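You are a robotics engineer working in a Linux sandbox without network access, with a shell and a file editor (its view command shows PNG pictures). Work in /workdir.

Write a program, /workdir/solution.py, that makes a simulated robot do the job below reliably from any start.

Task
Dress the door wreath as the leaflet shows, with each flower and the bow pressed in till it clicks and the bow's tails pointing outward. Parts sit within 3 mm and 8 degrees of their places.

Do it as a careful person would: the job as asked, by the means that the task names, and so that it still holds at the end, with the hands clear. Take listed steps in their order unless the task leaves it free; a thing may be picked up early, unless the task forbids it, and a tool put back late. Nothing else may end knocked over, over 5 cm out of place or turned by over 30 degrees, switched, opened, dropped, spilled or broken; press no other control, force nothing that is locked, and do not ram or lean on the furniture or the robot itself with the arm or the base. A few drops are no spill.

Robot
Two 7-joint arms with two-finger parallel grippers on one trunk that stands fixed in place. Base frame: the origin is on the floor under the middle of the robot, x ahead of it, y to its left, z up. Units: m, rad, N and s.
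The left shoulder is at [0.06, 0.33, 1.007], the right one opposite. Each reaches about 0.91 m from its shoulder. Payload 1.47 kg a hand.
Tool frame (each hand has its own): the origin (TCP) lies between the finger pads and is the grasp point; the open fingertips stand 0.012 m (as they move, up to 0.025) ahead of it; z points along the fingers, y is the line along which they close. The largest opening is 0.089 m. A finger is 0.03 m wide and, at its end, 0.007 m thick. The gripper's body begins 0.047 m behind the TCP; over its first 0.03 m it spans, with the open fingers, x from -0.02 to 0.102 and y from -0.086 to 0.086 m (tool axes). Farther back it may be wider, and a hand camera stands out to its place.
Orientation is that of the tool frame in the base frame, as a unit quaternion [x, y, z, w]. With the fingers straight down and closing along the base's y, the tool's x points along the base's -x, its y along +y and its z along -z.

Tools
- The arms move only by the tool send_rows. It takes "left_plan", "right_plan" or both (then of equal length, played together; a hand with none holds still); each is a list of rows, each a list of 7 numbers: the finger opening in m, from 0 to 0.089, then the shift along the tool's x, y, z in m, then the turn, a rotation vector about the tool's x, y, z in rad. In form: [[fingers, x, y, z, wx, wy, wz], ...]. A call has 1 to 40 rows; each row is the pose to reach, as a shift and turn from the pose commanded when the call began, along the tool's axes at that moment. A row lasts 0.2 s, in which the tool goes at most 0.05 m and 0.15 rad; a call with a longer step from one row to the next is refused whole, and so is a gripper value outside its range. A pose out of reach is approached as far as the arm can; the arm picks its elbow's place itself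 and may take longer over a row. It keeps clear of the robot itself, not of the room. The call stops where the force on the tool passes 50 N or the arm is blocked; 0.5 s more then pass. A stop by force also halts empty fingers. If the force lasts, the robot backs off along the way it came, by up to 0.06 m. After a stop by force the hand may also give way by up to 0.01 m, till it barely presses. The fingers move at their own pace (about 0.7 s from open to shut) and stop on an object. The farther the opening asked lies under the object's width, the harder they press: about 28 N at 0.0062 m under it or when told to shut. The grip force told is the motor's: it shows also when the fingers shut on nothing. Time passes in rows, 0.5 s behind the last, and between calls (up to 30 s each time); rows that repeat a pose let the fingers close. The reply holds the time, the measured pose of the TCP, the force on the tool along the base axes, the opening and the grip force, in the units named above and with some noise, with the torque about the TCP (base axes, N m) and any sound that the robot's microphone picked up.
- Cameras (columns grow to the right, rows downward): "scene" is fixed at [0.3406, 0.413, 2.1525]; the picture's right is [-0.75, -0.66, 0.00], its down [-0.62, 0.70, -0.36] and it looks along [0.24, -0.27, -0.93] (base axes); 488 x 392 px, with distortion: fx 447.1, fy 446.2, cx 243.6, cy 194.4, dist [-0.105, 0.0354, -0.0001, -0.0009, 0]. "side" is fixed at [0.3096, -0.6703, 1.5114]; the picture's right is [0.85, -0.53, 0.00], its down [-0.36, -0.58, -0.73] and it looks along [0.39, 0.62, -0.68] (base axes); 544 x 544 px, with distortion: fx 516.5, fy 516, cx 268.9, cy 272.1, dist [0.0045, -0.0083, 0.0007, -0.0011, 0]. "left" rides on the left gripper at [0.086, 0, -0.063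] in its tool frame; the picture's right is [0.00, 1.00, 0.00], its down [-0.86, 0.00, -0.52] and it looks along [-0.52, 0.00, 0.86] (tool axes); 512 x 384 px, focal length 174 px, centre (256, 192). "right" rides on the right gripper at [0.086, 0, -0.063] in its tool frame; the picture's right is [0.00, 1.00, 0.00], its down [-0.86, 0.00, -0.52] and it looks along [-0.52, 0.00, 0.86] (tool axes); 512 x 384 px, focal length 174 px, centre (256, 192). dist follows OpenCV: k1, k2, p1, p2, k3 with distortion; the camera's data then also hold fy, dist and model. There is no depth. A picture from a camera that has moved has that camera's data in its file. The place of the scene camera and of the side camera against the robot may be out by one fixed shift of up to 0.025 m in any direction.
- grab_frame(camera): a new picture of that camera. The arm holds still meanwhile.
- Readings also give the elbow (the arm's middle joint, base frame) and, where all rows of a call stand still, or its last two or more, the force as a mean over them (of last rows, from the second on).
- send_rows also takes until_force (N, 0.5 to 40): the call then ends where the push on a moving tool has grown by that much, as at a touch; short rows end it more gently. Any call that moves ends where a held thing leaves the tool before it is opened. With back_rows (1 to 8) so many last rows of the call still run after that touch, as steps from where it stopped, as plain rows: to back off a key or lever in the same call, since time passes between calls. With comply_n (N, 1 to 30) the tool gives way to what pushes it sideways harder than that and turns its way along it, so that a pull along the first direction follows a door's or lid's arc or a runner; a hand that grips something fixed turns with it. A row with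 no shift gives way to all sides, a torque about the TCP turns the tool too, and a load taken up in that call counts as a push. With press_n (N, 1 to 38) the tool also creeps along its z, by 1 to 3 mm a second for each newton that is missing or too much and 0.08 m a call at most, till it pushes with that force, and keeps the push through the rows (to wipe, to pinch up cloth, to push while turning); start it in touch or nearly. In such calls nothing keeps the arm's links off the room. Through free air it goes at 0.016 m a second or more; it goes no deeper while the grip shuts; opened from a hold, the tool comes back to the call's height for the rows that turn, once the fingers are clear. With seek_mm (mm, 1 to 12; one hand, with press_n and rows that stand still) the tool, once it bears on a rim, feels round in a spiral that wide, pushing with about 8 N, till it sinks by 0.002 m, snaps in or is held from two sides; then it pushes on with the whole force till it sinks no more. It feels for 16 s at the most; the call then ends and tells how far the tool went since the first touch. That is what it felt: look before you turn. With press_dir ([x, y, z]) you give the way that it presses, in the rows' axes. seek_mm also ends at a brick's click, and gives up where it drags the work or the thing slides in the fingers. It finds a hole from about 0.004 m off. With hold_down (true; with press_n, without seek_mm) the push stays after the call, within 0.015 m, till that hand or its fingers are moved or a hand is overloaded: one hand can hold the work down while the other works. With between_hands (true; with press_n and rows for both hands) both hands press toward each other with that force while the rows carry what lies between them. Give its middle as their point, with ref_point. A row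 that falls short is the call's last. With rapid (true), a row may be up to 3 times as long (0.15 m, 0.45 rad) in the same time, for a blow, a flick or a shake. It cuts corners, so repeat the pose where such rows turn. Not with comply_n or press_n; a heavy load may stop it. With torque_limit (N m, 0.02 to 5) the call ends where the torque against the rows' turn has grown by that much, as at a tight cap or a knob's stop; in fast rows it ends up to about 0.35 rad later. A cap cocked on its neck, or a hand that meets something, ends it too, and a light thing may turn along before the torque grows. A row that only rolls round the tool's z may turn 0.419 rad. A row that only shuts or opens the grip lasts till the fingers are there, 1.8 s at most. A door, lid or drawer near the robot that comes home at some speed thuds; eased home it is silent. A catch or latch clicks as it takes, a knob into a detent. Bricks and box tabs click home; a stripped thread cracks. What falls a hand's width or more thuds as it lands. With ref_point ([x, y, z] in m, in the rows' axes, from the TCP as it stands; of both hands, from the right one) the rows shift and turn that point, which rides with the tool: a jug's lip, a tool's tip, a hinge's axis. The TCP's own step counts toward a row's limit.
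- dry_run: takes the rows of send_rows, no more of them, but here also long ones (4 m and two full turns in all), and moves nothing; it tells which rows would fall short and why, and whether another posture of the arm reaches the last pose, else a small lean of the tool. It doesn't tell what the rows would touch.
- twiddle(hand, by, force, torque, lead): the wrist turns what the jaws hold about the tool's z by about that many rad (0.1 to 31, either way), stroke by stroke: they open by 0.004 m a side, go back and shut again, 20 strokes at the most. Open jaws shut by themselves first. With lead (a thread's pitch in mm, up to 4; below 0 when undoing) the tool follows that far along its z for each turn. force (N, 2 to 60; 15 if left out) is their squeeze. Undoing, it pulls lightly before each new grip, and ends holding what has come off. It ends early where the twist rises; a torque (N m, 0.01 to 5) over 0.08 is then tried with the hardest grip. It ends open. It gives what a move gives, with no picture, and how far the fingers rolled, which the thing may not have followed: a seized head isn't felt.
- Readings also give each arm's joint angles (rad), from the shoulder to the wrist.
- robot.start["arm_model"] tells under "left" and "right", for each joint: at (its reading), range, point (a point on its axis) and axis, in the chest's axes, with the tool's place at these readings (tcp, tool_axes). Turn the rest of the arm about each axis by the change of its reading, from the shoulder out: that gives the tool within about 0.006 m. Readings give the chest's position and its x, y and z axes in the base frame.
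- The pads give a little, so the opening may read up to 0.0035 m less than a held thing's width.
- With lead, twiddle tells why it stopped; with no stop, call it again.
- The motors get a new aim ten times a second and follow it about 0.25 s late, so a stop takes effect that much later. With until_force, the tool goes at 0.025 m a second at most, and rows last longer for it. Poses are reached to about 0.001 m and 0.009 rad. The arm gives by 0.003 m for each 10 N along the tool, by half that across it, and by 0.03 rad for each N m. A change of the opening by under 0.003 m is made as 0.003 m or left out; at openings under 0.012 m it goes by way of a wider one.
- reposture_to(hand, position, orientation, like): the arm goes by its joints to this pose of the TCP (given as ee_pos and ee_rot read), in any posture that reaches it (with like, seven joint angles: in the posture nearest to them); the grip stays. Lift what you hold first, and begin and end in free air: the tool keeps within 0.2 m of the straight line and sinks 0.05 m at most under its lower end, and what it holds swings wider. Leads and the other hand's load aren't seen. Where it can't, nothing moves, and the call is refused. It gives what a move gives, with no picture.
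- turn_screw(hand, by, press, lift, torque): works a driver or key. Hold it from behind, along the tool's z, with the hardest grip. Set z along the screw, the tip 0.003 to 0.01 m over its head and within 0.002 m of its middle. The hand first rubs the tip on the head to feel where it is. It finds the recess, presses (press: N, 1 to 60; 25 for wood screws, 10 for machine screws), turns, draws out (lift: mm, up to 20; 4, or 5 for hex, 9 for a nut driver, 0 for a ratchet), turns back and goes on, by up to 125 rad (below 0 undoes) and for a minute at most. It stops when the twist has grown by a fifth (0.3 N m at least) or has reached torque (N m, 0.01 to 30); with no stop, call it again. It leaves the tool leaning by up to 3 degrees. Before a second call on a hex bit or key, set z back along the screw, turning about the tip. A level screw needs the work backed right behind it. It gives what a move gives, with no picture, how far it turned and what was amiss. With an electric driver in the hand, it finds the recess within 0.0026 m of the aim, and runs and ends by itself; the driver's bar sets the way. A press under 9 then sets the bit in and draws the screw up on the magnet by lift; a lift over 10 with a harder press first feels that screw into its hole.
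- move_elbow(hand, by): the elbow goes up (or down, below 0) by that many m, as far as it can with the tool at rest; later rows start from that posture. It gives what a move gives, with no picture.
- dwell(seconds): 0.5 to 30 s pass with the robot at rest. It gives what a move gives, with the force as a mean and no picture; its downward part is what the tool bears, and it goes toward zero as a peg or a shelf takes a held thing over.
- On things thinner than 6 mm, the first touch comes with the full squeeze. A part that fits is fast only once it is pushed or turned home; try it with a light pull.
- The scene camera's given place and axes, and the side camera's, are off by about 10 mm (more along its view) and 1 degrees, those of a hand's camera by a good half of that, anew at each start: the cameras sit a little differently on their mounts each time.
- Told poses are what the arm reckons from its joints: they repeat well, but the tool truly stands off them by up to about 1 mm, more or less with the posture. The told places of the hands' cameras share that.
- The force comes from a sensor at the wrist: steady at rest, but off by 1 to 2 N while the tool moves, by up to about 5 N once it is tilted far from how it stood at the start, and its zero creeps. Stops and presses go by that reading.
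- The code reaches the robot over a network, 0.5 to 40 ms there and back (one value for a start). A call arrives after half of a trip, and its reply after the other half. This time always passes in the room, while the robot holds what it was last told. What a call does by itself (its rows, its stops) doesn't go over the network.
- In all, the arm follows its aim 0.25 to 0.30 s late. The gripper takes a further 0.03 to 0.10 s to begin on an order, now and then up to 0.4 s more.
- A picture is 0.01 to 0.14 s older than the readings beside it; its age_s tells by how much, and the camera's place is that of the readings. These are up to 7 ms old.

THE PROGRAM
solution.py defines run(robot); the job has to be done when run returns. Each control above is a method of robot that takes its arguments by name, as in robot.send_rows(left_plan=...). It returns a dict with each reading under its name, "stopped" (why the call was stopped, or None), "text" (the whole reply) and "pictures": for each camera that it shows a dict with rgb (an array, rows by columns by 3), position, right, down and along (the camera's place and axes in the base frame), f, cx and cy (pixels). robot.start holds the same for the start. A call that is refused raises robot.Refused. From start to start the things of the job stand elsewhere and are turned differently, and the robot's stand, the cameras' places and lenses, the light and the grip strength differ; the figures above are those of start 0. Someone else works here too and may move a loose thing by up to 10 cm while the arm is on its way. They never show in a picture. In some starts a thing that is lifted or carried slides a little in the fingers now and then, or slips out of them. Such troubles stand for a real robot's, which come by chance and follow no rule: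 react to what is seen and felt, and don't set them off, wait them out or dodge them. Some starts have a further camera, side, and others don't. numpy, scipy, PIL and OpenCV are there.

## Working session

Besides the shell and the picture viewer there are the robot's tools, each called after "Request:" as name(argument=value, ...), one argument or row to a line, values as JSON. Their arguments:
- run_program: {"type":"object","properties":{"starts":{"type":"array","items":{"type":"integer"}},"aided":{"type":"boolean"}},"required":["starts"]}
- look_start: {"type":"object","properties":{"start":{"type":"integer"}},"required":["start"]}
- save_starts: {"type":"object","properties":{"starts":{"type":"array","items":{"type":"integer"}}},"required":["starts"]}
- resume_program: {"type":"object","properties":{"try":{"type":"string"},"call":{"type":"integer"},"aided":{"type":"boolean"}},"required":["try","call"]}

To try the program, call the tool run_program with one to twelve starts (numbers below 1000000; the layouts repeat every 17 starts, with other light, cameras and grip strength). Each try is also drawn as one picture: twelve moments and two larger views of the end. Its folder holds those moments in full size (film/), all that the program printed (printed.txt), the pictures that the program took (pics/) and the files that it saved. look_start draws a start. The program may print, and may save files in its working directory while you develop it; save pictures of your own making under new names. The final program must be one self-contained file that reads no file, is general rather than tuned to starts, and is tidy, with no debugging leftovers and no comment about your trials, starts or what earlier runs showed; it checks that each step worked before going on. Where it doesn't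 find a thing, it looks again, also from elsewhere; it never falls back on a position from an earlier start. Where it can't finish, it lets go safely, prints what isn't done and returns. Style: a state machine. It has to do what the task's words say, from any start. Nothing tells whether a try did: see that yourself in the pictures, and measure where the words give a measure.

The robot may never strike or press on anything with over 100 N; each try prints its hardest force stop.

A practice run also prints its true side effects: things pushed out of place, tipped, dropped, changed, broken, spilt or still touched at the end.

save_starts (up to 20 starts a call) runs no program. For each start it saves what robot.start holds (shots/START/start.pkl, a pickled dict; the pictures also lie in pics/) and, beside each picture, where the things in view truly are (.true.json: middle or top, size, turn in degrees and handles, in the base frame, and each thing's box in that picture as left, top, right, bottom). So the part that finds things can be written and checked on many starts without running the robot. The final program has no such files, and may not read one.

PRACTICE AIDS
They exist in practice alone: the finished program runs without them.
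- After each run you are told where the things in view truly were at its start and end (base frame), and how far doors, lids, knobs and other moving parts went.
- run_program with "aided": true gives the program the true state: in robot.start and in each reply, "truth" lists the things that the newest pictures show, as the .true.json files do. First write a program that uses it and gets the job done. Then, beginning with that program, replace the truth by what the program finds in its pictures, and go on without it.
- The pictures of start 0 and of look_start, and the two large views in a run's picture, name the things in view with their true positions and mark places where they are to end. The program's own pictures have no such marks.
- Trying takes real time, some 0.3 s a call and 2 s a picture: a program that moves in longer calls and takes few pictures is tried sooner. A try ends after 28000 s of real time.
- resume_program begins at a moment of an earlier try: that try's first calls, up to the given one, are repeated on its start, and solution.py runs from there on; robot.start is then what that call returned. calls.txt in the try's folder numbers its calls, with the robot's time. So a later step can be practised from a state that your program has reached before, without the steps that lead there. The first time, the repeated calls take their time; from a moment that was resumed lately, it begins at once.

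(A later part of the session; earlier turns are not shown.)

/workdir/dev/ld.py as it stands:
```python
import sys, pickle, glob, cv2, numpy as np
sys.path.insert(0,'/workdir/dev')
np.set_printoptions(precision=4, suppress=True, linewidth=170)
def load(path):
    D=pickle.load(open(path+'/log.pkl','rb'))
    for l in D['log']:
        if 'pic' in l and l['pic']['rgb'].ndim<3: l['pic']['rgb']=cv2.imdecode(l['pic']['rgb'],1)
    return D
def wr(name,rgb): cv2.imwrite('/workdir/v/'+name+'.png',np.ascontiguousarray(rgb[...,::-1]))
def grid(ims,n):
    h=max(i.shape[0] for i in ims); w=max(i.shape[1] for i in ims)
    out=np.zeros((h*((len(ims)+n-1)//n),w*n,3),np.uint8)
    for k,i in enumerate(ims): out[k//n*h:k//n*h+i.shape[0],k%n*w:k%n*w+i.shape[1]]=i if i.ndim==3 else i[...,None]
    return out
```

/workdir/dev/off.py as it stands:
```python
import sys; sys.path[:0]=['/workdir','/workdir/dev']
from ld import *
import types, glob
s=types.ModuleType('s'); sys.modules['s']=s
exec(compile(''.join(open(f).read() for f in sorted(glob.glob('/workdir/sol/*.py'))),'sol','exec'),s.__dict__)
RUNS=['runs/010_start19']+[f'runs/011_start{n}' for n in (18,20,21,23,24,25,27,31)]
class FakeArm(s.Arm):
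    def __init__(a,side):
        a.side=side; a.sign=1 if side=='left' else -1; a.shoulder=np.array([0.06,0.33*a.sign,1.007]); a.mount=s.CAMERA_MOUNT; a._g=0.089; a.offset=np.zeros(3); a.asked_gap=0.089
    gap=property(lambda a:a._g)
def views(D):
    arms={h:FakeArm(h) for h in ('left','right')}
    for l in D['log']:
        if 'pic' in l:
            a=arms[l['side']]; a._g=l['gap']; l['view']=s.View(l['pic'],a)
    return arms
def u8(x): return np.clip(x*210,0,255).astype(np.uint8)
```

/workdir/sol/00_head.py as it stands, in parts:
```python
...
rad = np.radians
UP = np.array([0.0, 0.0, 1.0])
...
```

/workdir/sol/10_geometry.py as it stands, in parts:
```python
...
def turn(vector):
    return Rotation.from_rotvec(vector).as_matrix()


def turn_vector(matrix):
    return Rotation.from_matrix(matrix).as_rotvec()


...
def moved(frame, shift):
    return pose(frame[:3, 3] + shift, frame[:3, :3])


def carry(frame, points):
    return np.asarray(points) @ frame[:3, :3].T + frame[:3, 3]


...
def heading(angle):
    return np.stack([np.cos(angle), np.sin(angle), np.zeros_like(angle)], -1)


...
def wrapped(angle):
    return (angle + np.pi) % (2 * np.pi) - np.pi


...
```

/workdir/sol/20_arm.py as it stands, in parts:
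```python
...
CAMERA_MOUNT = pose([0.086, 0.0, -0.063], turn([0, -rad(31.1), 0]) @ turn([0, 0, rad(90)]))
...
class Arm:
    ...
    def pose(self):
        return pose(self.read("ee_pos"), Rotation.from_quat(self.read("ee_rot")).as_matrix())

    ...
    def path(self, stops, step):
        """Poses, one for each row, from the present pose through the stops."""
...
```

View /workdir/v/a.png

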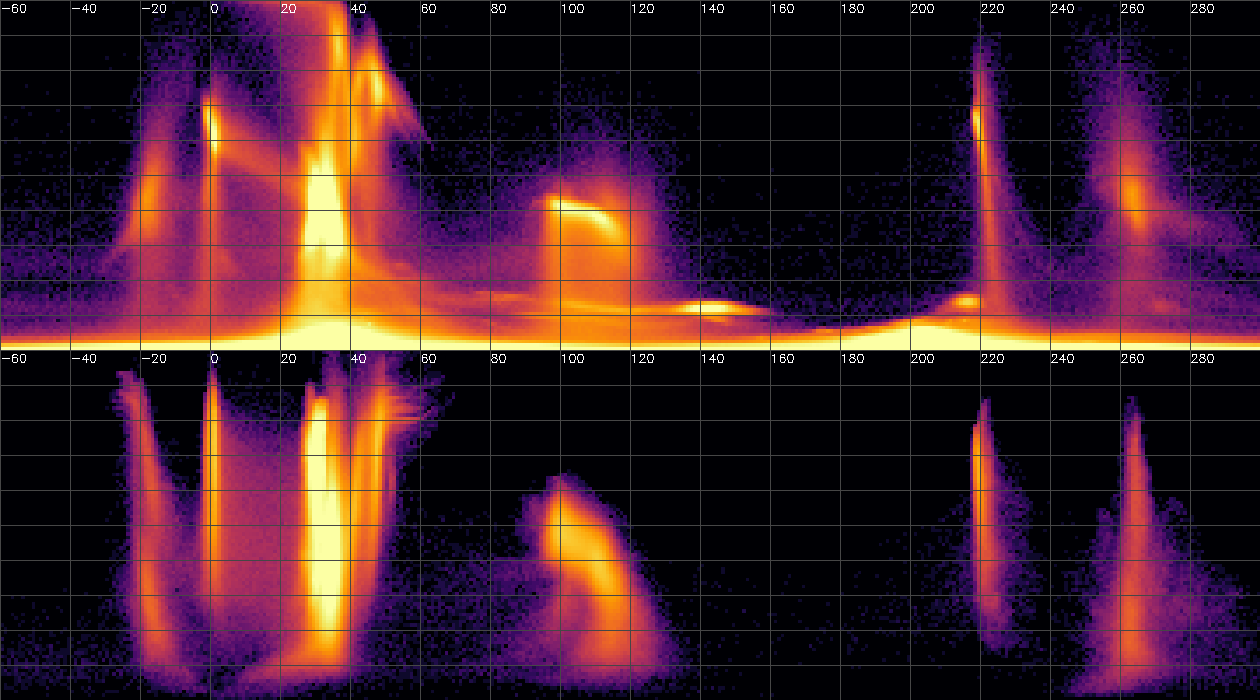

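```bash
cd /workdir && cat > sol/30_view.py <<'EOF'

# ---------------------------------------------------------------------------- pictures

# Hue range in degrees, and the saturations between which a pixel fades into the colour.
COLOURS = {
    "green": (72, 150, 0.12, 0.34),
    "red": (-8, 15, 0.12, 0.52),
    "pink": (-48, -3, 0.10, 0.32),
    "purple": (240, 310, 0.10, 0.32),
    "blue": (203, 238, 0.16, 0.52),
    "yellow": (39, 70, 0.18, 0.66),
    "amber": (36, 56, 0.25, 0.66),
    "brown": (20, 41, 0.14, 0.28),
    "loop": (-20, 12, 0.15, 0.45),
}


def ramp(value, low, high):
    return np.clip((value - low) / (high - low), 0, 1)


def shade(rgb, colour):
    """How much, from 0 to 1, each pixel has of a colour."""
    first, last, faint, full = COLOURS[colour]
    hue, saturation, value = cv2.split(cv2.cvtColor(rgb, cv2.COLOR_RGB2HSV))
    off = np.abs((hue - (first + last) / 2 + 180) % 360 - 180) - (last - first) / 2
    return ramp(off, 3, -3) * ramp(saturation, faint, full) * ramp(saturation * value, 0.02, 0.05)


class Chart:
    """A level grid of points round a centre, for looking at a plane from straight above."""

    def __init__(self, centre, half, cell):
        self.centre, self.cell = np.array(centre, float), cell
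        self.half = np.round(np.broadcast_to(half, 2) / cell).astype(int)
        self.points = self.point(np.moveaxis(np.indices(2 * self.half + 1), 0, -1))

    def point(self, index):
        level = (np.asarray(index) - self.half) * self.cell
        return self.centre + np.concatenate([level, np.zeros_like(level[..., :1])], -1)

    def index(self, points):
        return (points[..., :2] - self.centre[:2]) / self.cell + self.half

    def lookup(self, image, points):
        index = np.clip(np.round(self.index(points)).astype(int), 0, 2 * self.half)
        return image[index[..., 0], index[..., 1]]

    def rings(self, image, *bands):
        """For each cell, the weighted sum of the image's means over bands (inner, outer, weight)."""
        size = int(max(outer for _, outer, _ in bands) / self.cell) + 2
        radius = np.hypot(*np.mgrid[-size:size + 1, -size:size + 1]) * self.cell
        kernel = 0
        for inner, outer, weight in bands:
            band = ramp(np.minimum(radius - inner if inner else 1, outer - radius), -self.cell, self.cell)
            kernel = kernel + weight * band / band.sum()
        return cv2.filter2D(image, -1, kernel.astype(np.float32))


class View:
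    """A picture from a hand camera, white-balanced, with the pose that it was taken from."""

    def __init__(self, picture, arm):
        told = pose(picture["position"], np.array([picture[k] for k in ("right", "down", "along")]).T)
        self.arm, self.told = arm, told @ np.linalg.inv(CAMERA_MOUNT)
        self.focal, self.middle = picture["f"], np.array([picture["cx"], picture["cy"]], float)
        rgb = cv2.GaussianBlur(picture["rgb"].astype(np.float32), (0, 0), 0.5)
        sample = rgb[:250:3, ::3].reshape(-1, 3)
        bright = sample[sample.min(1) >= np.percentile(sample.min(1), 60)]
        self.rgb = rgb / np.maximum(np.median(bright, axis=0), 1)

    @property
    def tool(self):
        return moved(self.told, self.arm.told_offset)

    @property
    def camera(self):
        return self.tool @ self.arm.mount

    def project(self, points, camera=None):
        local = carry(np.linalg.inv(self.camera if camera is None else camera), points)
        return local[..., :2] / np.maximum(local[..., 2:], 1e-3) * self.focal + self.middle

    def sample(self, points):
        """The picture's colours at a grid of points; black where it does not show them."""
        pixels = self.project(points).astype(np.float32)
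        return cv2.remap(self.rgb, pixels[..., 0], pixels[..., 1], cv2.INTER_LINEAR)

EOF
cat > sol/40_wreath.py <<'EOF'

# ---------------------------------------------------------------------------- the wreath

SOCKETS = 13                        # counted anticlockwise from the hanging loop
COLLARED = (1, 4, 8, 11)            # these stand higher than the others
SOCKET_STEP = 2 * np.pi / SOCKETS
SOCKET_RISE, COLLAR_RISE = 0.028, 0.004
NOMINAL_TABLE = 0.74


@dataclass
class Wreath:
    """The wreath as one arm sees it.  It can turn round its fixed middle."""
    centre: np.ndarray              # at the height of the socket tops
    angle: float                    # toward the hanging loop
    radius: float = 0.12

    @property
    def table(self):
        return self.centre[2] - SOCKET_RISE

    def outward(self, socket):
        return self.angle + (np.asarray(socket) + 0.5) * SOCKET_STEP

    def top(self, socket):
        rise = COLLAR_RISE * np.isin(socket, COLLARED)
        return self.centre + self.radius * heading(self.outward(socket)) + np.multiply.outer(rise, UP)


def loop_angle(view, centre):
    """The direction of the hanging loop from the wreath's middle, or None."""
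    chart = Chart(centre - 0.012 * UP, 0.21, 0.0015)
    match = chart.rings(shade(view.sample(chart.points), "loop"),
                        (0.007, 0.015, 1.0), (0, 0.005, -0.6), (0.019, 0.026, -1.5))
    angles = rad(np.arange(0.0, 360.0))
    scores = np.max([chart.lookup(match, chart.centre + r * heading(angles))
                     for r in np.arange(0.150, 0.170, 0.002)], axis=0)
    return wrapped(angles[scores.argmax()]) if scores.max() > 0.1 else None


def find_wreath(view):
    """The wreath's rough place from one picture, or None."""
    chart = Chart([0.72, 0.0, NOMINAL_TABLE + 0.02], (0.4, 0.6), 0.003)
    match = chart.rings(shade(view.sample(chart.points), "brown"),
                        (0.098, 0.138, 1.0), (0, 0.07, -1.0), (0.158, 0.17, -0.5))
    if match.max() < 0.5:
        return None
    centre = chart.point(np.unravel_index(match.argmax(), match.shape))
    centre[2] = NOMINAL_TABLE + SOCKET_RISE
    angle = loop_angle(view, centre)
    return None if angle is None else Wreath(centre, angle)


def socket_match(view, chart):
    """How much each cell looks like the middle of a socket's brass rim."""
    rgb = view.sample(chart.points)
    brass = 0.5 * (rgb[..., 0] + rgb[..., 1]) - 0.7 * rgb[..., 2]
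    return chart.rings(brass, (0.0037, 0.0064, 1.0), (0, 0.0034, -0.6), (0.0068, 0.0082, -0.4))


def sight_socket(view, guess, reach):
    """The top of a socket within `reach` of a guess at its height, or None."""
    chart = Chart(guess, reach + 0.009, 0.0004)
    pixel = view.project(guess)
    if np.any(np.abs(pixel - view.middle) > view.middle - 12):
        return None
    match = socket_match(view, chart)
    match[np.linalg.norm(chart.points - guess, axis=-1) > reach + 0.001] = 0
    i, j = np.unravel_index(match.argmax(), match.shape)
    if match[i, j] < 0.09 or np.linalg.norm(chart.points[i, j] - guess) > reach:
        return None
    peak = [(a - c) / (2 * (a - 2 * b + c)) for a, b, c in (match[i - 1:i + 2, j], match[i, j - 1:j + 2])]
    return chart.point(np.array([i, j]) + peak)


def align_sockets(view, wreath, sockets, shift, spin, stretch):
    """The wreath, shifted, turned and scaled within these bounds to lie on the sockets seen."""
    chart = Chart(wreath.centre + 0.001 * UP, 0.16, 0.0006)
    match = cv2.GaussianBlur(cv2.dilate(np.clip(socket_match(view, chart), 0, 0.25), np.ones((3, 3))), (0, 0), 1.5)
    steps = np.arange(-shift, shift + 1e-6, 0.0015)
    shifts = np.array([(x, y, 0) for x in steps for y in steps])
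    best = (-1, wreath)
    for change, scale in product(np.arange(-spin, spin + 1e-6, 0.01), np.arange(-stretch, stretch + 1e-6, 0.01)):
        trial = Wreath(wreath.centre, wreath.angle + change, wreath.radius * (1 + scale))
        scores = chart.lookup(match, trial.top(sockets) + shifts[:, None]).sum(1)
        if scores.max() > best[0]:
            best = (scores.max(), Wreath(wreath.centre + shifts[scores.argmax()], trial.angle, trial.radius))
    return best[1]


def calibrate(arm, views, wreath):
    """Fit the camera's mount and the wreath's place to the sockets in several pictures."""
    def unpack(x):
        return CAMERA_MOUNT @ pose(x[:3], turn(x[3:6])), Wreath(x[6:9], x[9], x[10])

    def errors(x):
        mount, trial = unpack(x)
        misses = [view.project(trial.top(k), view.tool @ mount) - pixel for view, k, pixel in sightings]
        return np.r_[np.ravel(misses), x[:3] / 0.04, x[3:6] / 0.08, (x[10] - 0.12) / 0.001]

    every = np.arange(SOCKETS)
    arm.mount = CAMERA_MOUNT
    x = np.r_[np.zeros(6), wreath.centre, wreath.angle, wreath.radius]
    guesses = [align_sockets(view, wreath, every, 0.027, 0.1, 0.08) for view in views]
    for reach in (0.004, 0.003, 0.002):
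        seen = [(view, k, sight_socket(view, guess.top(k), reach))
                for view, guess in zip(views, guesses) for k in every]
        sightings = [(view, k, view.project(point)) for view, k, point in seen if point is not None]
        if len(sightings) < 30:
            return None
        fit = least_squares(errors, x, loss="cauchy" if reach < 0.004 else "soft_l1", f_scale=0.4, x_scale=0.001)
        x = fit.x
        arm.mount, wreath = unpack(x)
        guesses = [wreath] * len(views)
    misses = np.hypot(*fit.fun[:2 * len(sightings)].reshape(-1, 2).T)
    return wreath if np.sum(misses < 0.6) > 0.45 * SOCKETS * len(views) else None

EOF
sed -i 's/a.offset=np.zeros(3)/a.told_offset=np.zeros(3)/' dev/off.py
cat > dev/t_cal.py <<'EOF'
from off import *
import time
out={}
for r in RUNS:
    D=load(r); arms=views(D)
    for h,a in arms.items():
        L=[l for l in D['log'] if l['side']==h]
        a.told_offset=np.mean([l['tool'][:3,3]-l['view'].told[:3,3] for l in L],0)
        t=time.time(); o=[l['view'] for l in L if l['tag']=='over']; w0=s.find_wreath(o[2])
        if w0 is None: print(r,h,'no wreath'); continue
        V=[l['view'] for l in L if l['tag']=='cal']
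        w6=s.calibrate(a,V[:5],w0); m6=a.mount
        w=s.calibrate(a,V,w0)
        if w is None or w6 is None: print(r,h,'fail',w,w6); continue
        E=np.linalg.inv(s.CAMERA_MOUNT)@a.mount
        n=sum(s.sight_socket(v,w.top(k),0.0008) is not None for v in V for k in range(13))
        print(r[-2:],h[0],w0.centre[:2],round(w0.angle,3),'->',w.centre,round(w.angle,4),round(w.radius,4),'mount',(E[:3,3]*1000).round(1),np.degrees(s.turn_vector(E[:3,:3])).round(2),n,'d5',((w6.centre-w.centre)*1000).round(1),((m6-a.mount)[:3,3]*1000).round(1),round(time.time()-t,1))
        out[r,h]=(a.mount,a.told_offset,w.centre,w.angle,w.radius)
pickle.dump(out,open('/workdir/dev/cal.pkl','wb'))
EOF
python dev/t_cal.py
```

```text
19 l [ 0.675 -0.033] 0.017 -> [ 0.6808 -0.0483  0.767 ] 0.0006 0.1198 mount [ 7.4  4.5 -6.3] [0.77 0.62 0.62] 75 d5 [ 0.1 -0.1 -0.2] [ 0.1 -0.  -0.4] 8.8
19 r [ 0.672 -0.051] 0.0 -> [ 0.6807 -0.0498  0.7676] 0.0035 0.1207 mount [-0.2 -2.7 -1.9] [-0.45 -0.22 -0.51] 49 d5 [-0.   0.  -0.3] [-0.3 -0.3  0. ] 10.9
18 l [0.672 0.15 ] -0.017 -> [0.6792 0.1497 0.767 ] 0.0059 0.1206 mount [ 1.   1.8 -5.6] [ 0.38  0.26 -0.3 ] 77 d5 [-0.2 -0.   0.1] [-0.5 -0.4  0.7] 9.1
18 r [0.678 0.132] 0.017 -> [0.6799 0.1496 0.7661] -0.003 0.1201 mount [-3.7  5.6  4.2] [ 0.32 -0.7   0.2 ] 75 d5 [ 0.   0.  -0.4] [0.1 0.1 0.1] 7.3
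20 l [0.675 0.06 ] -0.052 -> [0.6796 0.0504 0.766 ] -0.0017 0.1201 mount [ 1.2 -1.4  5. ] [ 0.22 -0.03 -0.15] 80 d5 [-0.1  0.1  0.5] [-0.7  0.2  0.7] 5.9
runs/011_start20 right no wreath
21 l [ 0.684 -0.057] 0.017 -> [ 0.6804 -0.0507  0.7672] 0.0055 0.1201 mount [-0.6  3.3  9.9] [-0.12 -0.48 -0.11] 52 d5 [ 0.9  0.8 -2.1] [ 0.9 -0.6 -0.8] 7.1
21 r [ 0.672 -0.045] 0.0 -> [ 0.6802 -0.0498  0.7646] 0.0019 0.1215 mount [ 1.2 -0.1 -4.7] [-0.19  0.25  0.17] 56 d5 [0.1 0.2 0.1] [ 0.5  0.7 -0.4] 7.8
23 l [0.675 0.051] 0.0 -> [0.6801 0.05   0.7667] 0.0005 0.1199 mount [ 1.   4.2 -7.3] [ 0.34  0.28 -0.13] 81 d5 [ 0.1 -0.  -0.4] [ 0.4 -0.4 -0.1] 7.8
23 r [0.672 0.054] 0.0 -> [0.6799 0.0496 0.7666] -0.0015 0.1205 mount [ 5.1 -1.  -4.7] [-0.21  0.68 -0.24] 69 d5 [ 0.  -0.1  0.3] [-0.1  0.  -0.1] 7.6
24 l [0.672 0.045] -0.017 -> [0.6801 0.0501 0.767 ] 0.0023 0.1202 mount [-2.6 -3.6 -9.6] [-0.11 -0.12 -0.86] 82 d5 [-0.   0.  -0.1] [-0.1  0.2  0.2] 8.1
24 r [0.672 0.051] 0.0 -> [0.6801 0.0505 0.7677] 0.0038 0.1201 mount [ 3.8 -0.6 -4.9] [-0.14  0.07 -0.04] 79 d5 [ 0.1 -0.  -0.3] [-0.  -0.  -0.2] 6.7
25 l [ 0.672 -0.042] 0.017 -> [ 0.6794 -0.0503  0.7659] -0.0003 0.1201 mount [ 2.2 -1.5 -3.3] [0.09 0.26 0.31] 80 d5 [0.  0.  0.2] [-0.1  0.1 -0.1] 6.3
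25 r [ 0.672 -0.048] 0.0 -> [ 0.6784 -0.0496  0.7656] 0.0018 0.1199 mount [-2.   1.2 -0.2] [0.01 0.24 0.03] 70 d5 [-0.2 -0.   0.7] [-0.3  0.1  0.7] 6.7
27 l [0.669 0.042] 0.0 -> [0.6798 0.0505 0.7673] 0.0277 0.1198 mount [-4.2 -4.8 -6.5] [ 0.11 -0.22 -1.92] 51 d5 [ 0.2 -0.4 -0.5] [0.3 0.4 0.3] 8.5
27 r [0.672 0.057] 0.0 -> [0.6802 0.0502 0.7665] -0.0039 0.1202 mount [0.9 0.4 1. ] [0.03 0.61 0.73] 45 d5 [-0.1 -0.1  0.4] [-0.1  0.7 -0.1] 6.5
31 l [ 0.684 -0.045] 0.0 -> [ 0.6792 -0.0504  0.7664] 0.0011 0.12 mount [ 3.1  2.  12.7] [-0.12 -0.05  0.33] 66 d5 [0.1 0.1 0.2] [ 0.2 -0.2 -0.3] 7.2
31 r [ 0.675 -0.045] 0.0 -> [ 0.6798 -0.0494  0.7672] 0.0026 0.12 mount [ 0.2  1.1 -4. ] [-0.35 -0.05  0.42] 71 d5 [ 0.1  0.  -0.3] [ 0.5  0.1 -0.5] 7.0
```

```bash
cd /workdir && cat > dev/t_cal2.py <<'EOF'
from off import *
C=pickle.load(open('/workdir/dev/cal.pkl','rb'))
ims=[]
for r,h in [('runs/011_start27','left'),('runs/011_start27','right'),('runs/011_start21','right'),('runs/011_start24','left')]:
    D=load(r); arms=views(D); a=arms[h]; a.mount,a.told_offset,c,an,ra=C[r,h]; w=s.Wreath(c,an,ra)
    V=[l['view'] for l in D['log'] if l['side']==h and l['tag']=='cal']
    for v in V[0:5:2]:
        for k in range(13):
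            ch=s.Chart(w.top(k),0.014,0.00025); im=u8(v.sample(ch.points)).copy(); p=s.sight_socket(v,w.top(k),0.003)
            cv2.circle(im,(56,56),1,(0,255,255),-1)
            if p is not None: i=ch.index(p); cv2.circle(im,(int(i[1]),int(i[0])),2,(255,0,0),-1)
            cv2.putText(im,'%.2f'%s.socket_match(v,s.Chart(w.top(k),0.012,0.0004))[26:35,26:35].max(),(2,12),0,0.45,(255,255,255))
            ims.append(im)
wr('a',grid(ims,13))
D=load('runs/011_start20'); views(D); v=[l['view'] for l in D['log'] if l['side']=='right' and l['tag']=='over'][2]
ch=s.Chart([0.72,0,0.76],(0.4,0.6),0.003); m=ch.rings(s.shade(v.sample(ch.points),'brown'),(0.098, 0.138, 1.0), (0, 0.07, -1.0), (0.158, 0.17, -0.5)); print(m.max())
c=ch.point(np.unravel_index(m.argmax(),m.shape)); c[2]=0.756
ch=s.Chart(c,0.21,0.0015); im=v.sample(ch.points); wr('b',cv2.resize(np.hstack([u8(im),u8(np.dstack([s.shade(im,'loop')]*3)),u8(np.dstack([s.shade(im,'brown')]*3))]),None,fx=1.5,fy=1.5))
EOF
python dev/t_cal2.py
```

```text
0.93510944
```

View /workdir/v/a.png

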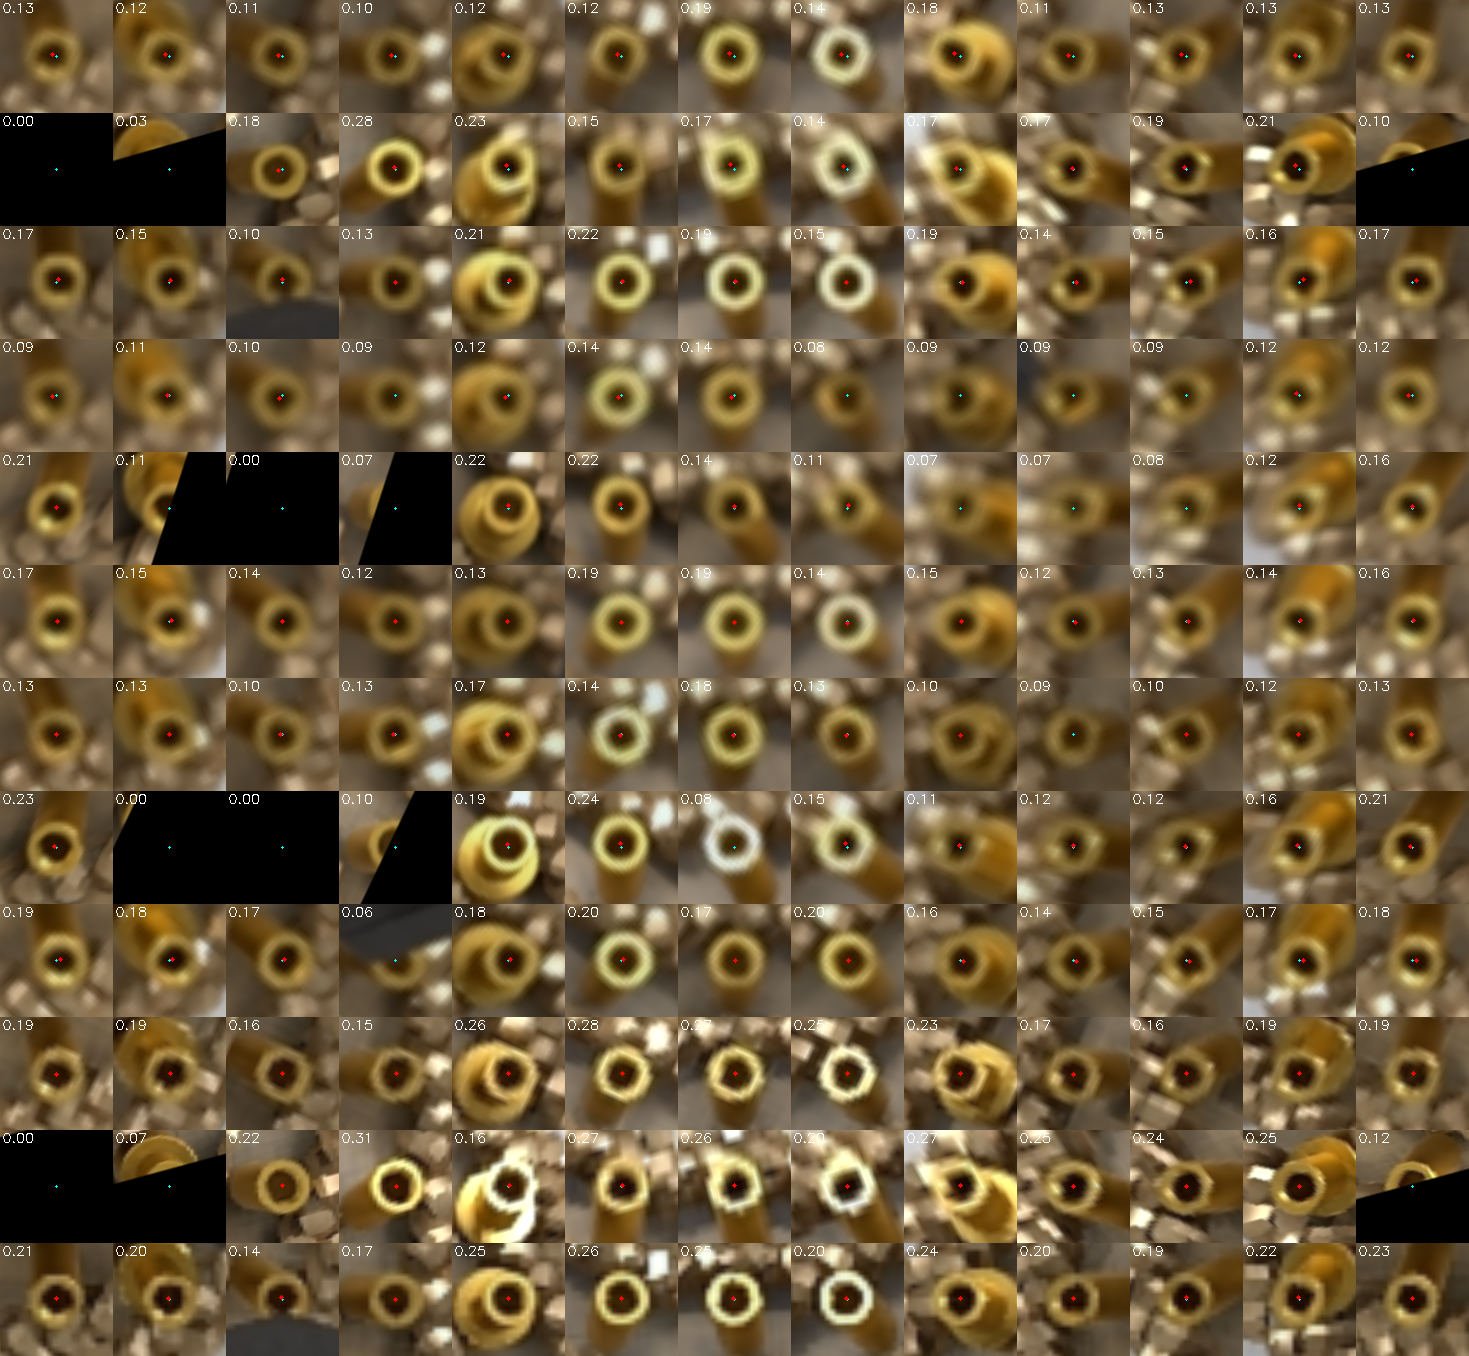

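View /workdir/v/b.png

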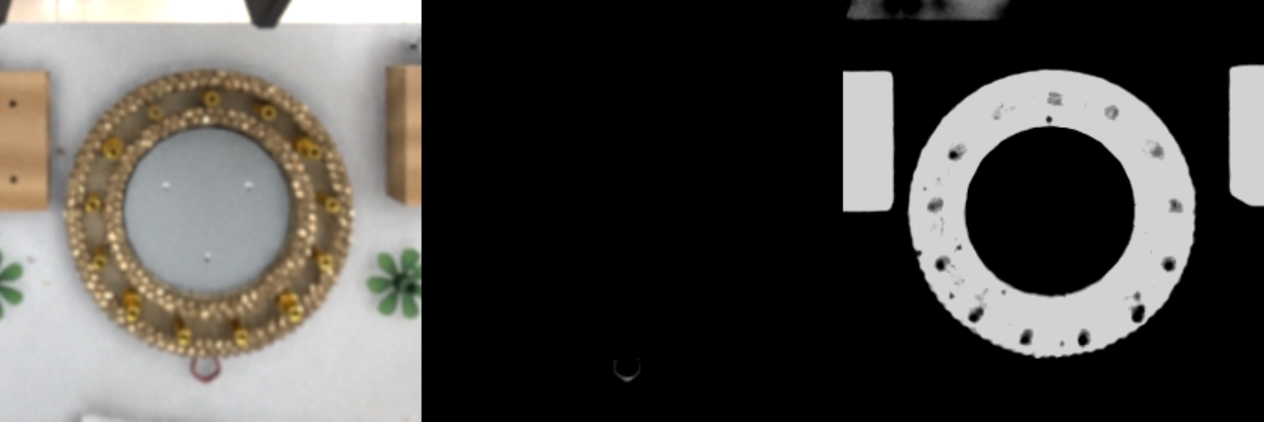

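```bash
cd /workdir && cat > dev/t_cal3.py <<'EOF'
from off import *
from scipy.optimize import least_squares
C=pickle.load(open('/workdir/dev/cal.pkl','rb'))
for (r,h) in C:
    D=load(r); arms=views(D); a=arms[h]; a.mount,a.told_offset,c,an,ra=C[r,h]; w=s.Wreath(c,an,ra)
    V=[l['view'] for l in D['log'] if l['side']==h and l['tag']=='cal']
    S=[(i,k,s.sight_socket(v,w.top(k),0.003)) for i,v in enumerate(V) for k in range(13)]
    S=[(i,k,V[i].project(p)) for i,k,p in S if p is not None]
    I=np.array([x[0] for x in S]); K=np.array([x[1] for x in S]); P=np.array([x[2] for x in S]); Ti=np.array([np.linalg.inv(v.tool) for v in V])[I]
    def err(x):
        M=np.linalg.inv(s.CAMERA_MOUNT@s.pose(x[:3],s.turn(x[3:6]))); X=s.Wreath(x[6:9],x[9],x[10]).top(K)
        X=s.carry(M,np.einsum('nij,nj->ni',Ti[:,:3,:3],X)+Ti[:,:3,3]); n=X[:,:2]/X[:,2:]; y=np.r_[x[11:],np.zeros(4)]
        return (n*173.9*(1+y[0]+y[1]*(n**2).sum(1,keepdims=True))+[256+y[2]*100,192+y[3]*100]-P).ravel()
    o=[]
    for n in (0,1,2,4):
        f=least_squares(err,np.r_[np.zeros(6),c,an,ra,np.zeros(n)],loss='soft_l1',f_scale=0.3,x_scale=0.001); e=np.hypot(*f.fun.reshape(-1,2).T)
        o.append('%.2f'%np.median(e)+' a%.3f z%.4f R%.4f '%(f.x[9],f.x[8],f.x[10])+str(f.x[11:].round(3)))
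    print(r[-2:],h[0],V[0].focal,' | '.join(o))
EOF
python dev/t_cal3.py
```

```text
19 l 173.9 0.19 a0.001 z0.7670 R0.1197 [] | 0.19 a0.001 z0.7670 R0.1197 [-0.] | 0.19 a0.000 z0.7670 R0.1196 [-0.004 -0.003] | 0.18 a0.000 z0.7670 R0.1196 [-0.005 -0.002 -0.    -0.005]
19 r 173.9 0.48 a0.001 z0.7675 R0.1218 [] | 0.49 a0.001 z0.7676 R0.1223 [-0.008] | 0.49 a0.001 z0.7676 R0.1224 [-0.006  0.001] | 0.37 a0.005 z0.7678 R0.1219 [-0.007  0.005  0.009 -0.021]
18 l 173.9 0.26 a0.006 z0.7670 R0.1209 [] | 0.26 a0.006 z0.7670 R0.1210 [-0.002] | 0.27 a0.006 z0.7671 R0.1209 [-0.004 -0.002] | 0.25 a0.006 z0.7671 R0.1209 [-0.003 -0.003  0.002  0.005]
18 r 173.9 0.21 a-0.003 z0.7661 R0.1201 [] | 0.21 a-0.003 z0.7661 R0.1201 [-0.001] | 0.20 a-0.003 z0.7661 R0.1201 [-0.002 -0.001] | 0.18 a-0.005 z0.7661 R0.1199 [-0.003 -0.001 -0.009 -0.006]
20 l 173.9 0.24 a-0.001 z0.7659 R0.1202 [] | 0.24 a-0.001 z0.7659 R0.1203 [-0.002] | 0.23 a-0.001 z0.7659 R0.1202 [-0.002 -0.   ] | 0.23 a-0.002 z0.7659 R0.1203 [-0.002 -0.001 -0.002  0.003]
21 l 173.9 0.62 a0.006 z0.7670 R0.1202 [] | 0.61 a0.006 z0.7669 R0.1201 [0.002] | 0.62 a0.006 z0.7669 R0.1200 [-0.001 -0.002] | 0.58 a0.006 z0.7669 R0.1200 [-0.001 -0.003  0.003  0.002]
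21 r 173.9 0.41 a0.002 z0.7645 R0.1217 [] | 0.37 a0.002 z0.7646 R0.1223 [-0.008] | 0.37 a0.002 z0.7647 R0.1222 [-0.011 -0.002] | 0.37 a0.001 z0.7646 R0.1223 [-0.011 -0.004 -0.001  0.007]
23 l 173.9 0.24 a0.000 z0.7667 R0.1197 [] | 0.23 a0.000 z0.7667 R0.1196 [0.002] | 0.23 a0.000 z0.7667 R0.1195 [-0.    -0.002] | 0.23 a0.000 z0.7667 R0.1195 [-0.    -0.002  0.001 -0.002]
23 r 173.9 0.21 a-0.001 z0.7666 R0.1206 [] | 0.21 a-0.000 z0.7666 R0.1207 [-0.002] | 0.21 a-0.001 z0.7666 R0.1207 [-0.004 -0.002] | 0.21 a-0.003 z0.7666 R0.1208 [-0.004 -0.003 -0.007  0.003]
24 l 173.9 0.20 a0.003 z0.7670 R0.1204 [] | 0.21 a0.003 z0.7669 R0.1202 [0.004] | 0.20 a0.003 z0.7668 R0.1203 [0.005 0.001] | 0.17 a0.000 z0.7668 R0.1203 [ 0.005  0.001 -0.011  0.   ]
24 r 173.9 0.23 a0.004 z0.7677 R0.1201 [] | 0.23 a0.004 z0.7676 R0.1199 [0.003] | 0.23 a0.004 z0.7676 R0.1199 [ 0.002 -0.001] | 0.20 a0.001 z0.7677 R0.1198 [ 0.002  0.002 -0.009 -0.01 ]
25 l 173.9 0.22 a-0.000 z0.7659 R0.1202 [] | 0.21 a-0.000 z0.7660 R0.1204 [-0.003] | 0.22 a-0.000 z0.7660 R0.1203 [-0.006 -0.003] | 0.17 a-0.003 z0.7660 R0.1204 [-0.006 -0.004 -0.009  0.006]
25 r 173.9 0.28 a0.002 z0.7656 R0.1197 [] | 0.27 a0.002 z0.7657 R0.1201 [-0.005] | 0.28 a0.002 z0.7657 R0.1201 [-0.003  0.003] | 0.29 a0.001 z0.7657 R0.1201 [-0.002  0.002 -0.003  0.002]
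27 l 173.9 0.49 a0.023 z0.7673 R0.1196 [] | 0.49 a0.024 z0.7673 R0.1196 [-0.001] | 0.50 a0.024 z0.7674 R0.1194 [-0.003 -0.002] | 0.49 a0.024 z0.7674 R0.1195 [-0.003 -0.002  0.003 -0.002]
27 r 173.9 0.52 a-0.003 z0.7665 R0.1202 [] | 0.52 a-0.003 z0.7666 R0.1204 [-0.003] | 0.52 a-0.003 z0.7666 R0.1203 [-0.007 -0.003] | 0.50 a-0.004 z0.7666 R0.1204 [-0.007 -0.005 -0.001  0.007]
31 l 173.9 0.27 a0.001 z0.7663 R0.1200 [] | 0.28 a0.000 z0.7664 R0.1203 [-0.004] | 0.28 a0.001 z0.7664 R0.1203 [-0.006 -0.002] | 0.28 a0.001 z0.7664 R0.1203 [-0.006 -0.002 -0.001  0.001]
31 r 173.9 0.28 a0.003 z0.7672 R0.1199 [] | 0.27 a0.003 z0.7671 R0.1197 [0.003] | 0.28 a0.003 z0.7671 R0.1197 [ 0.002 -0.001] | 0.28 a-0.000 z0.7671 R0.1196 [ 0.002 -0.001 -0.009 -0.001]
```

```bash
cd /workdir && python - <<'EOF'
import sys; sys.path[:0]=['dev']
from off import *
for r in RUNS:
    D=load(r)
    print(r[-2:],[(h[0],np.round([l['pic'].get('age_s') for l in D['log'] if l['side']==h and l['tag']=='cal'],2).tolist()) for h in ('left','right')])
EOF
```

```text
19 [('l', [0.03, 0.03, 0.03, 0.03, 0.03, 0.04, 0.05]), ('r', [0.03, 0.03, 0.04, 0.03, 0.03, 0.03, 0.05])]
18 [('l', [0.04, 0.04, 0.03, 0.04, 0.04, 0.03, 0.02]), ('r', [0.02, 0.02, 0.02, 0.02, 0.02, 0.03, 0.03])]
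20 [('l', [0.03, 0.05, 0.04, 0.05, 0.02, 0.03, 0.03]), ('r', [0.05, 0.03, 0.03, 0.04, 0.04, 0.03, 0.03])]
21 [('l', [0.1, 0.1, 0.09, 0.08, 0.07, 0.1, 0.1]), ('r', [0.08, 0.09, 0.07, 0.09, 0.1, 0.1, 0.1])]
23 [('l', [0.03, 0.01, 0.02, 0.04, 0.02, 0.02, 0.02]), ('r', [0.02, 0.03, 0.03, 0.04, 0.04, 0.02, 0.05])]
24 [('l', [0.04, 0.02, 0.04, 0.03, 0.04, 0.04, 0.03]), ('r', [0.04, 0.03, 0.02, 0.04, 0.02, 0.01, 0.03])]
25 [('l', [0.03, 0.04, 0.03, 0.02, 0.02, 0.04, 0.04]), ('r', [0.02, 0.03, 0.02, 0.04, 0.04, 0.02, 0.02])]
27 [('l', [0.14, 0.12, 0.11, 0.12, 0.12, 0.13, 0.11]), ('r', [0.12, 0.11, 0.11, 0.13, 0.12, 0.12, 0.14])]
31 [('l', [0.04, 0.04, 0.04, 0.03, 0.03, 0.05, 0.05]), ('r', [0.04, 0.05, 0.03, 0.03, 0.05, 0.03, 0.04])]
```

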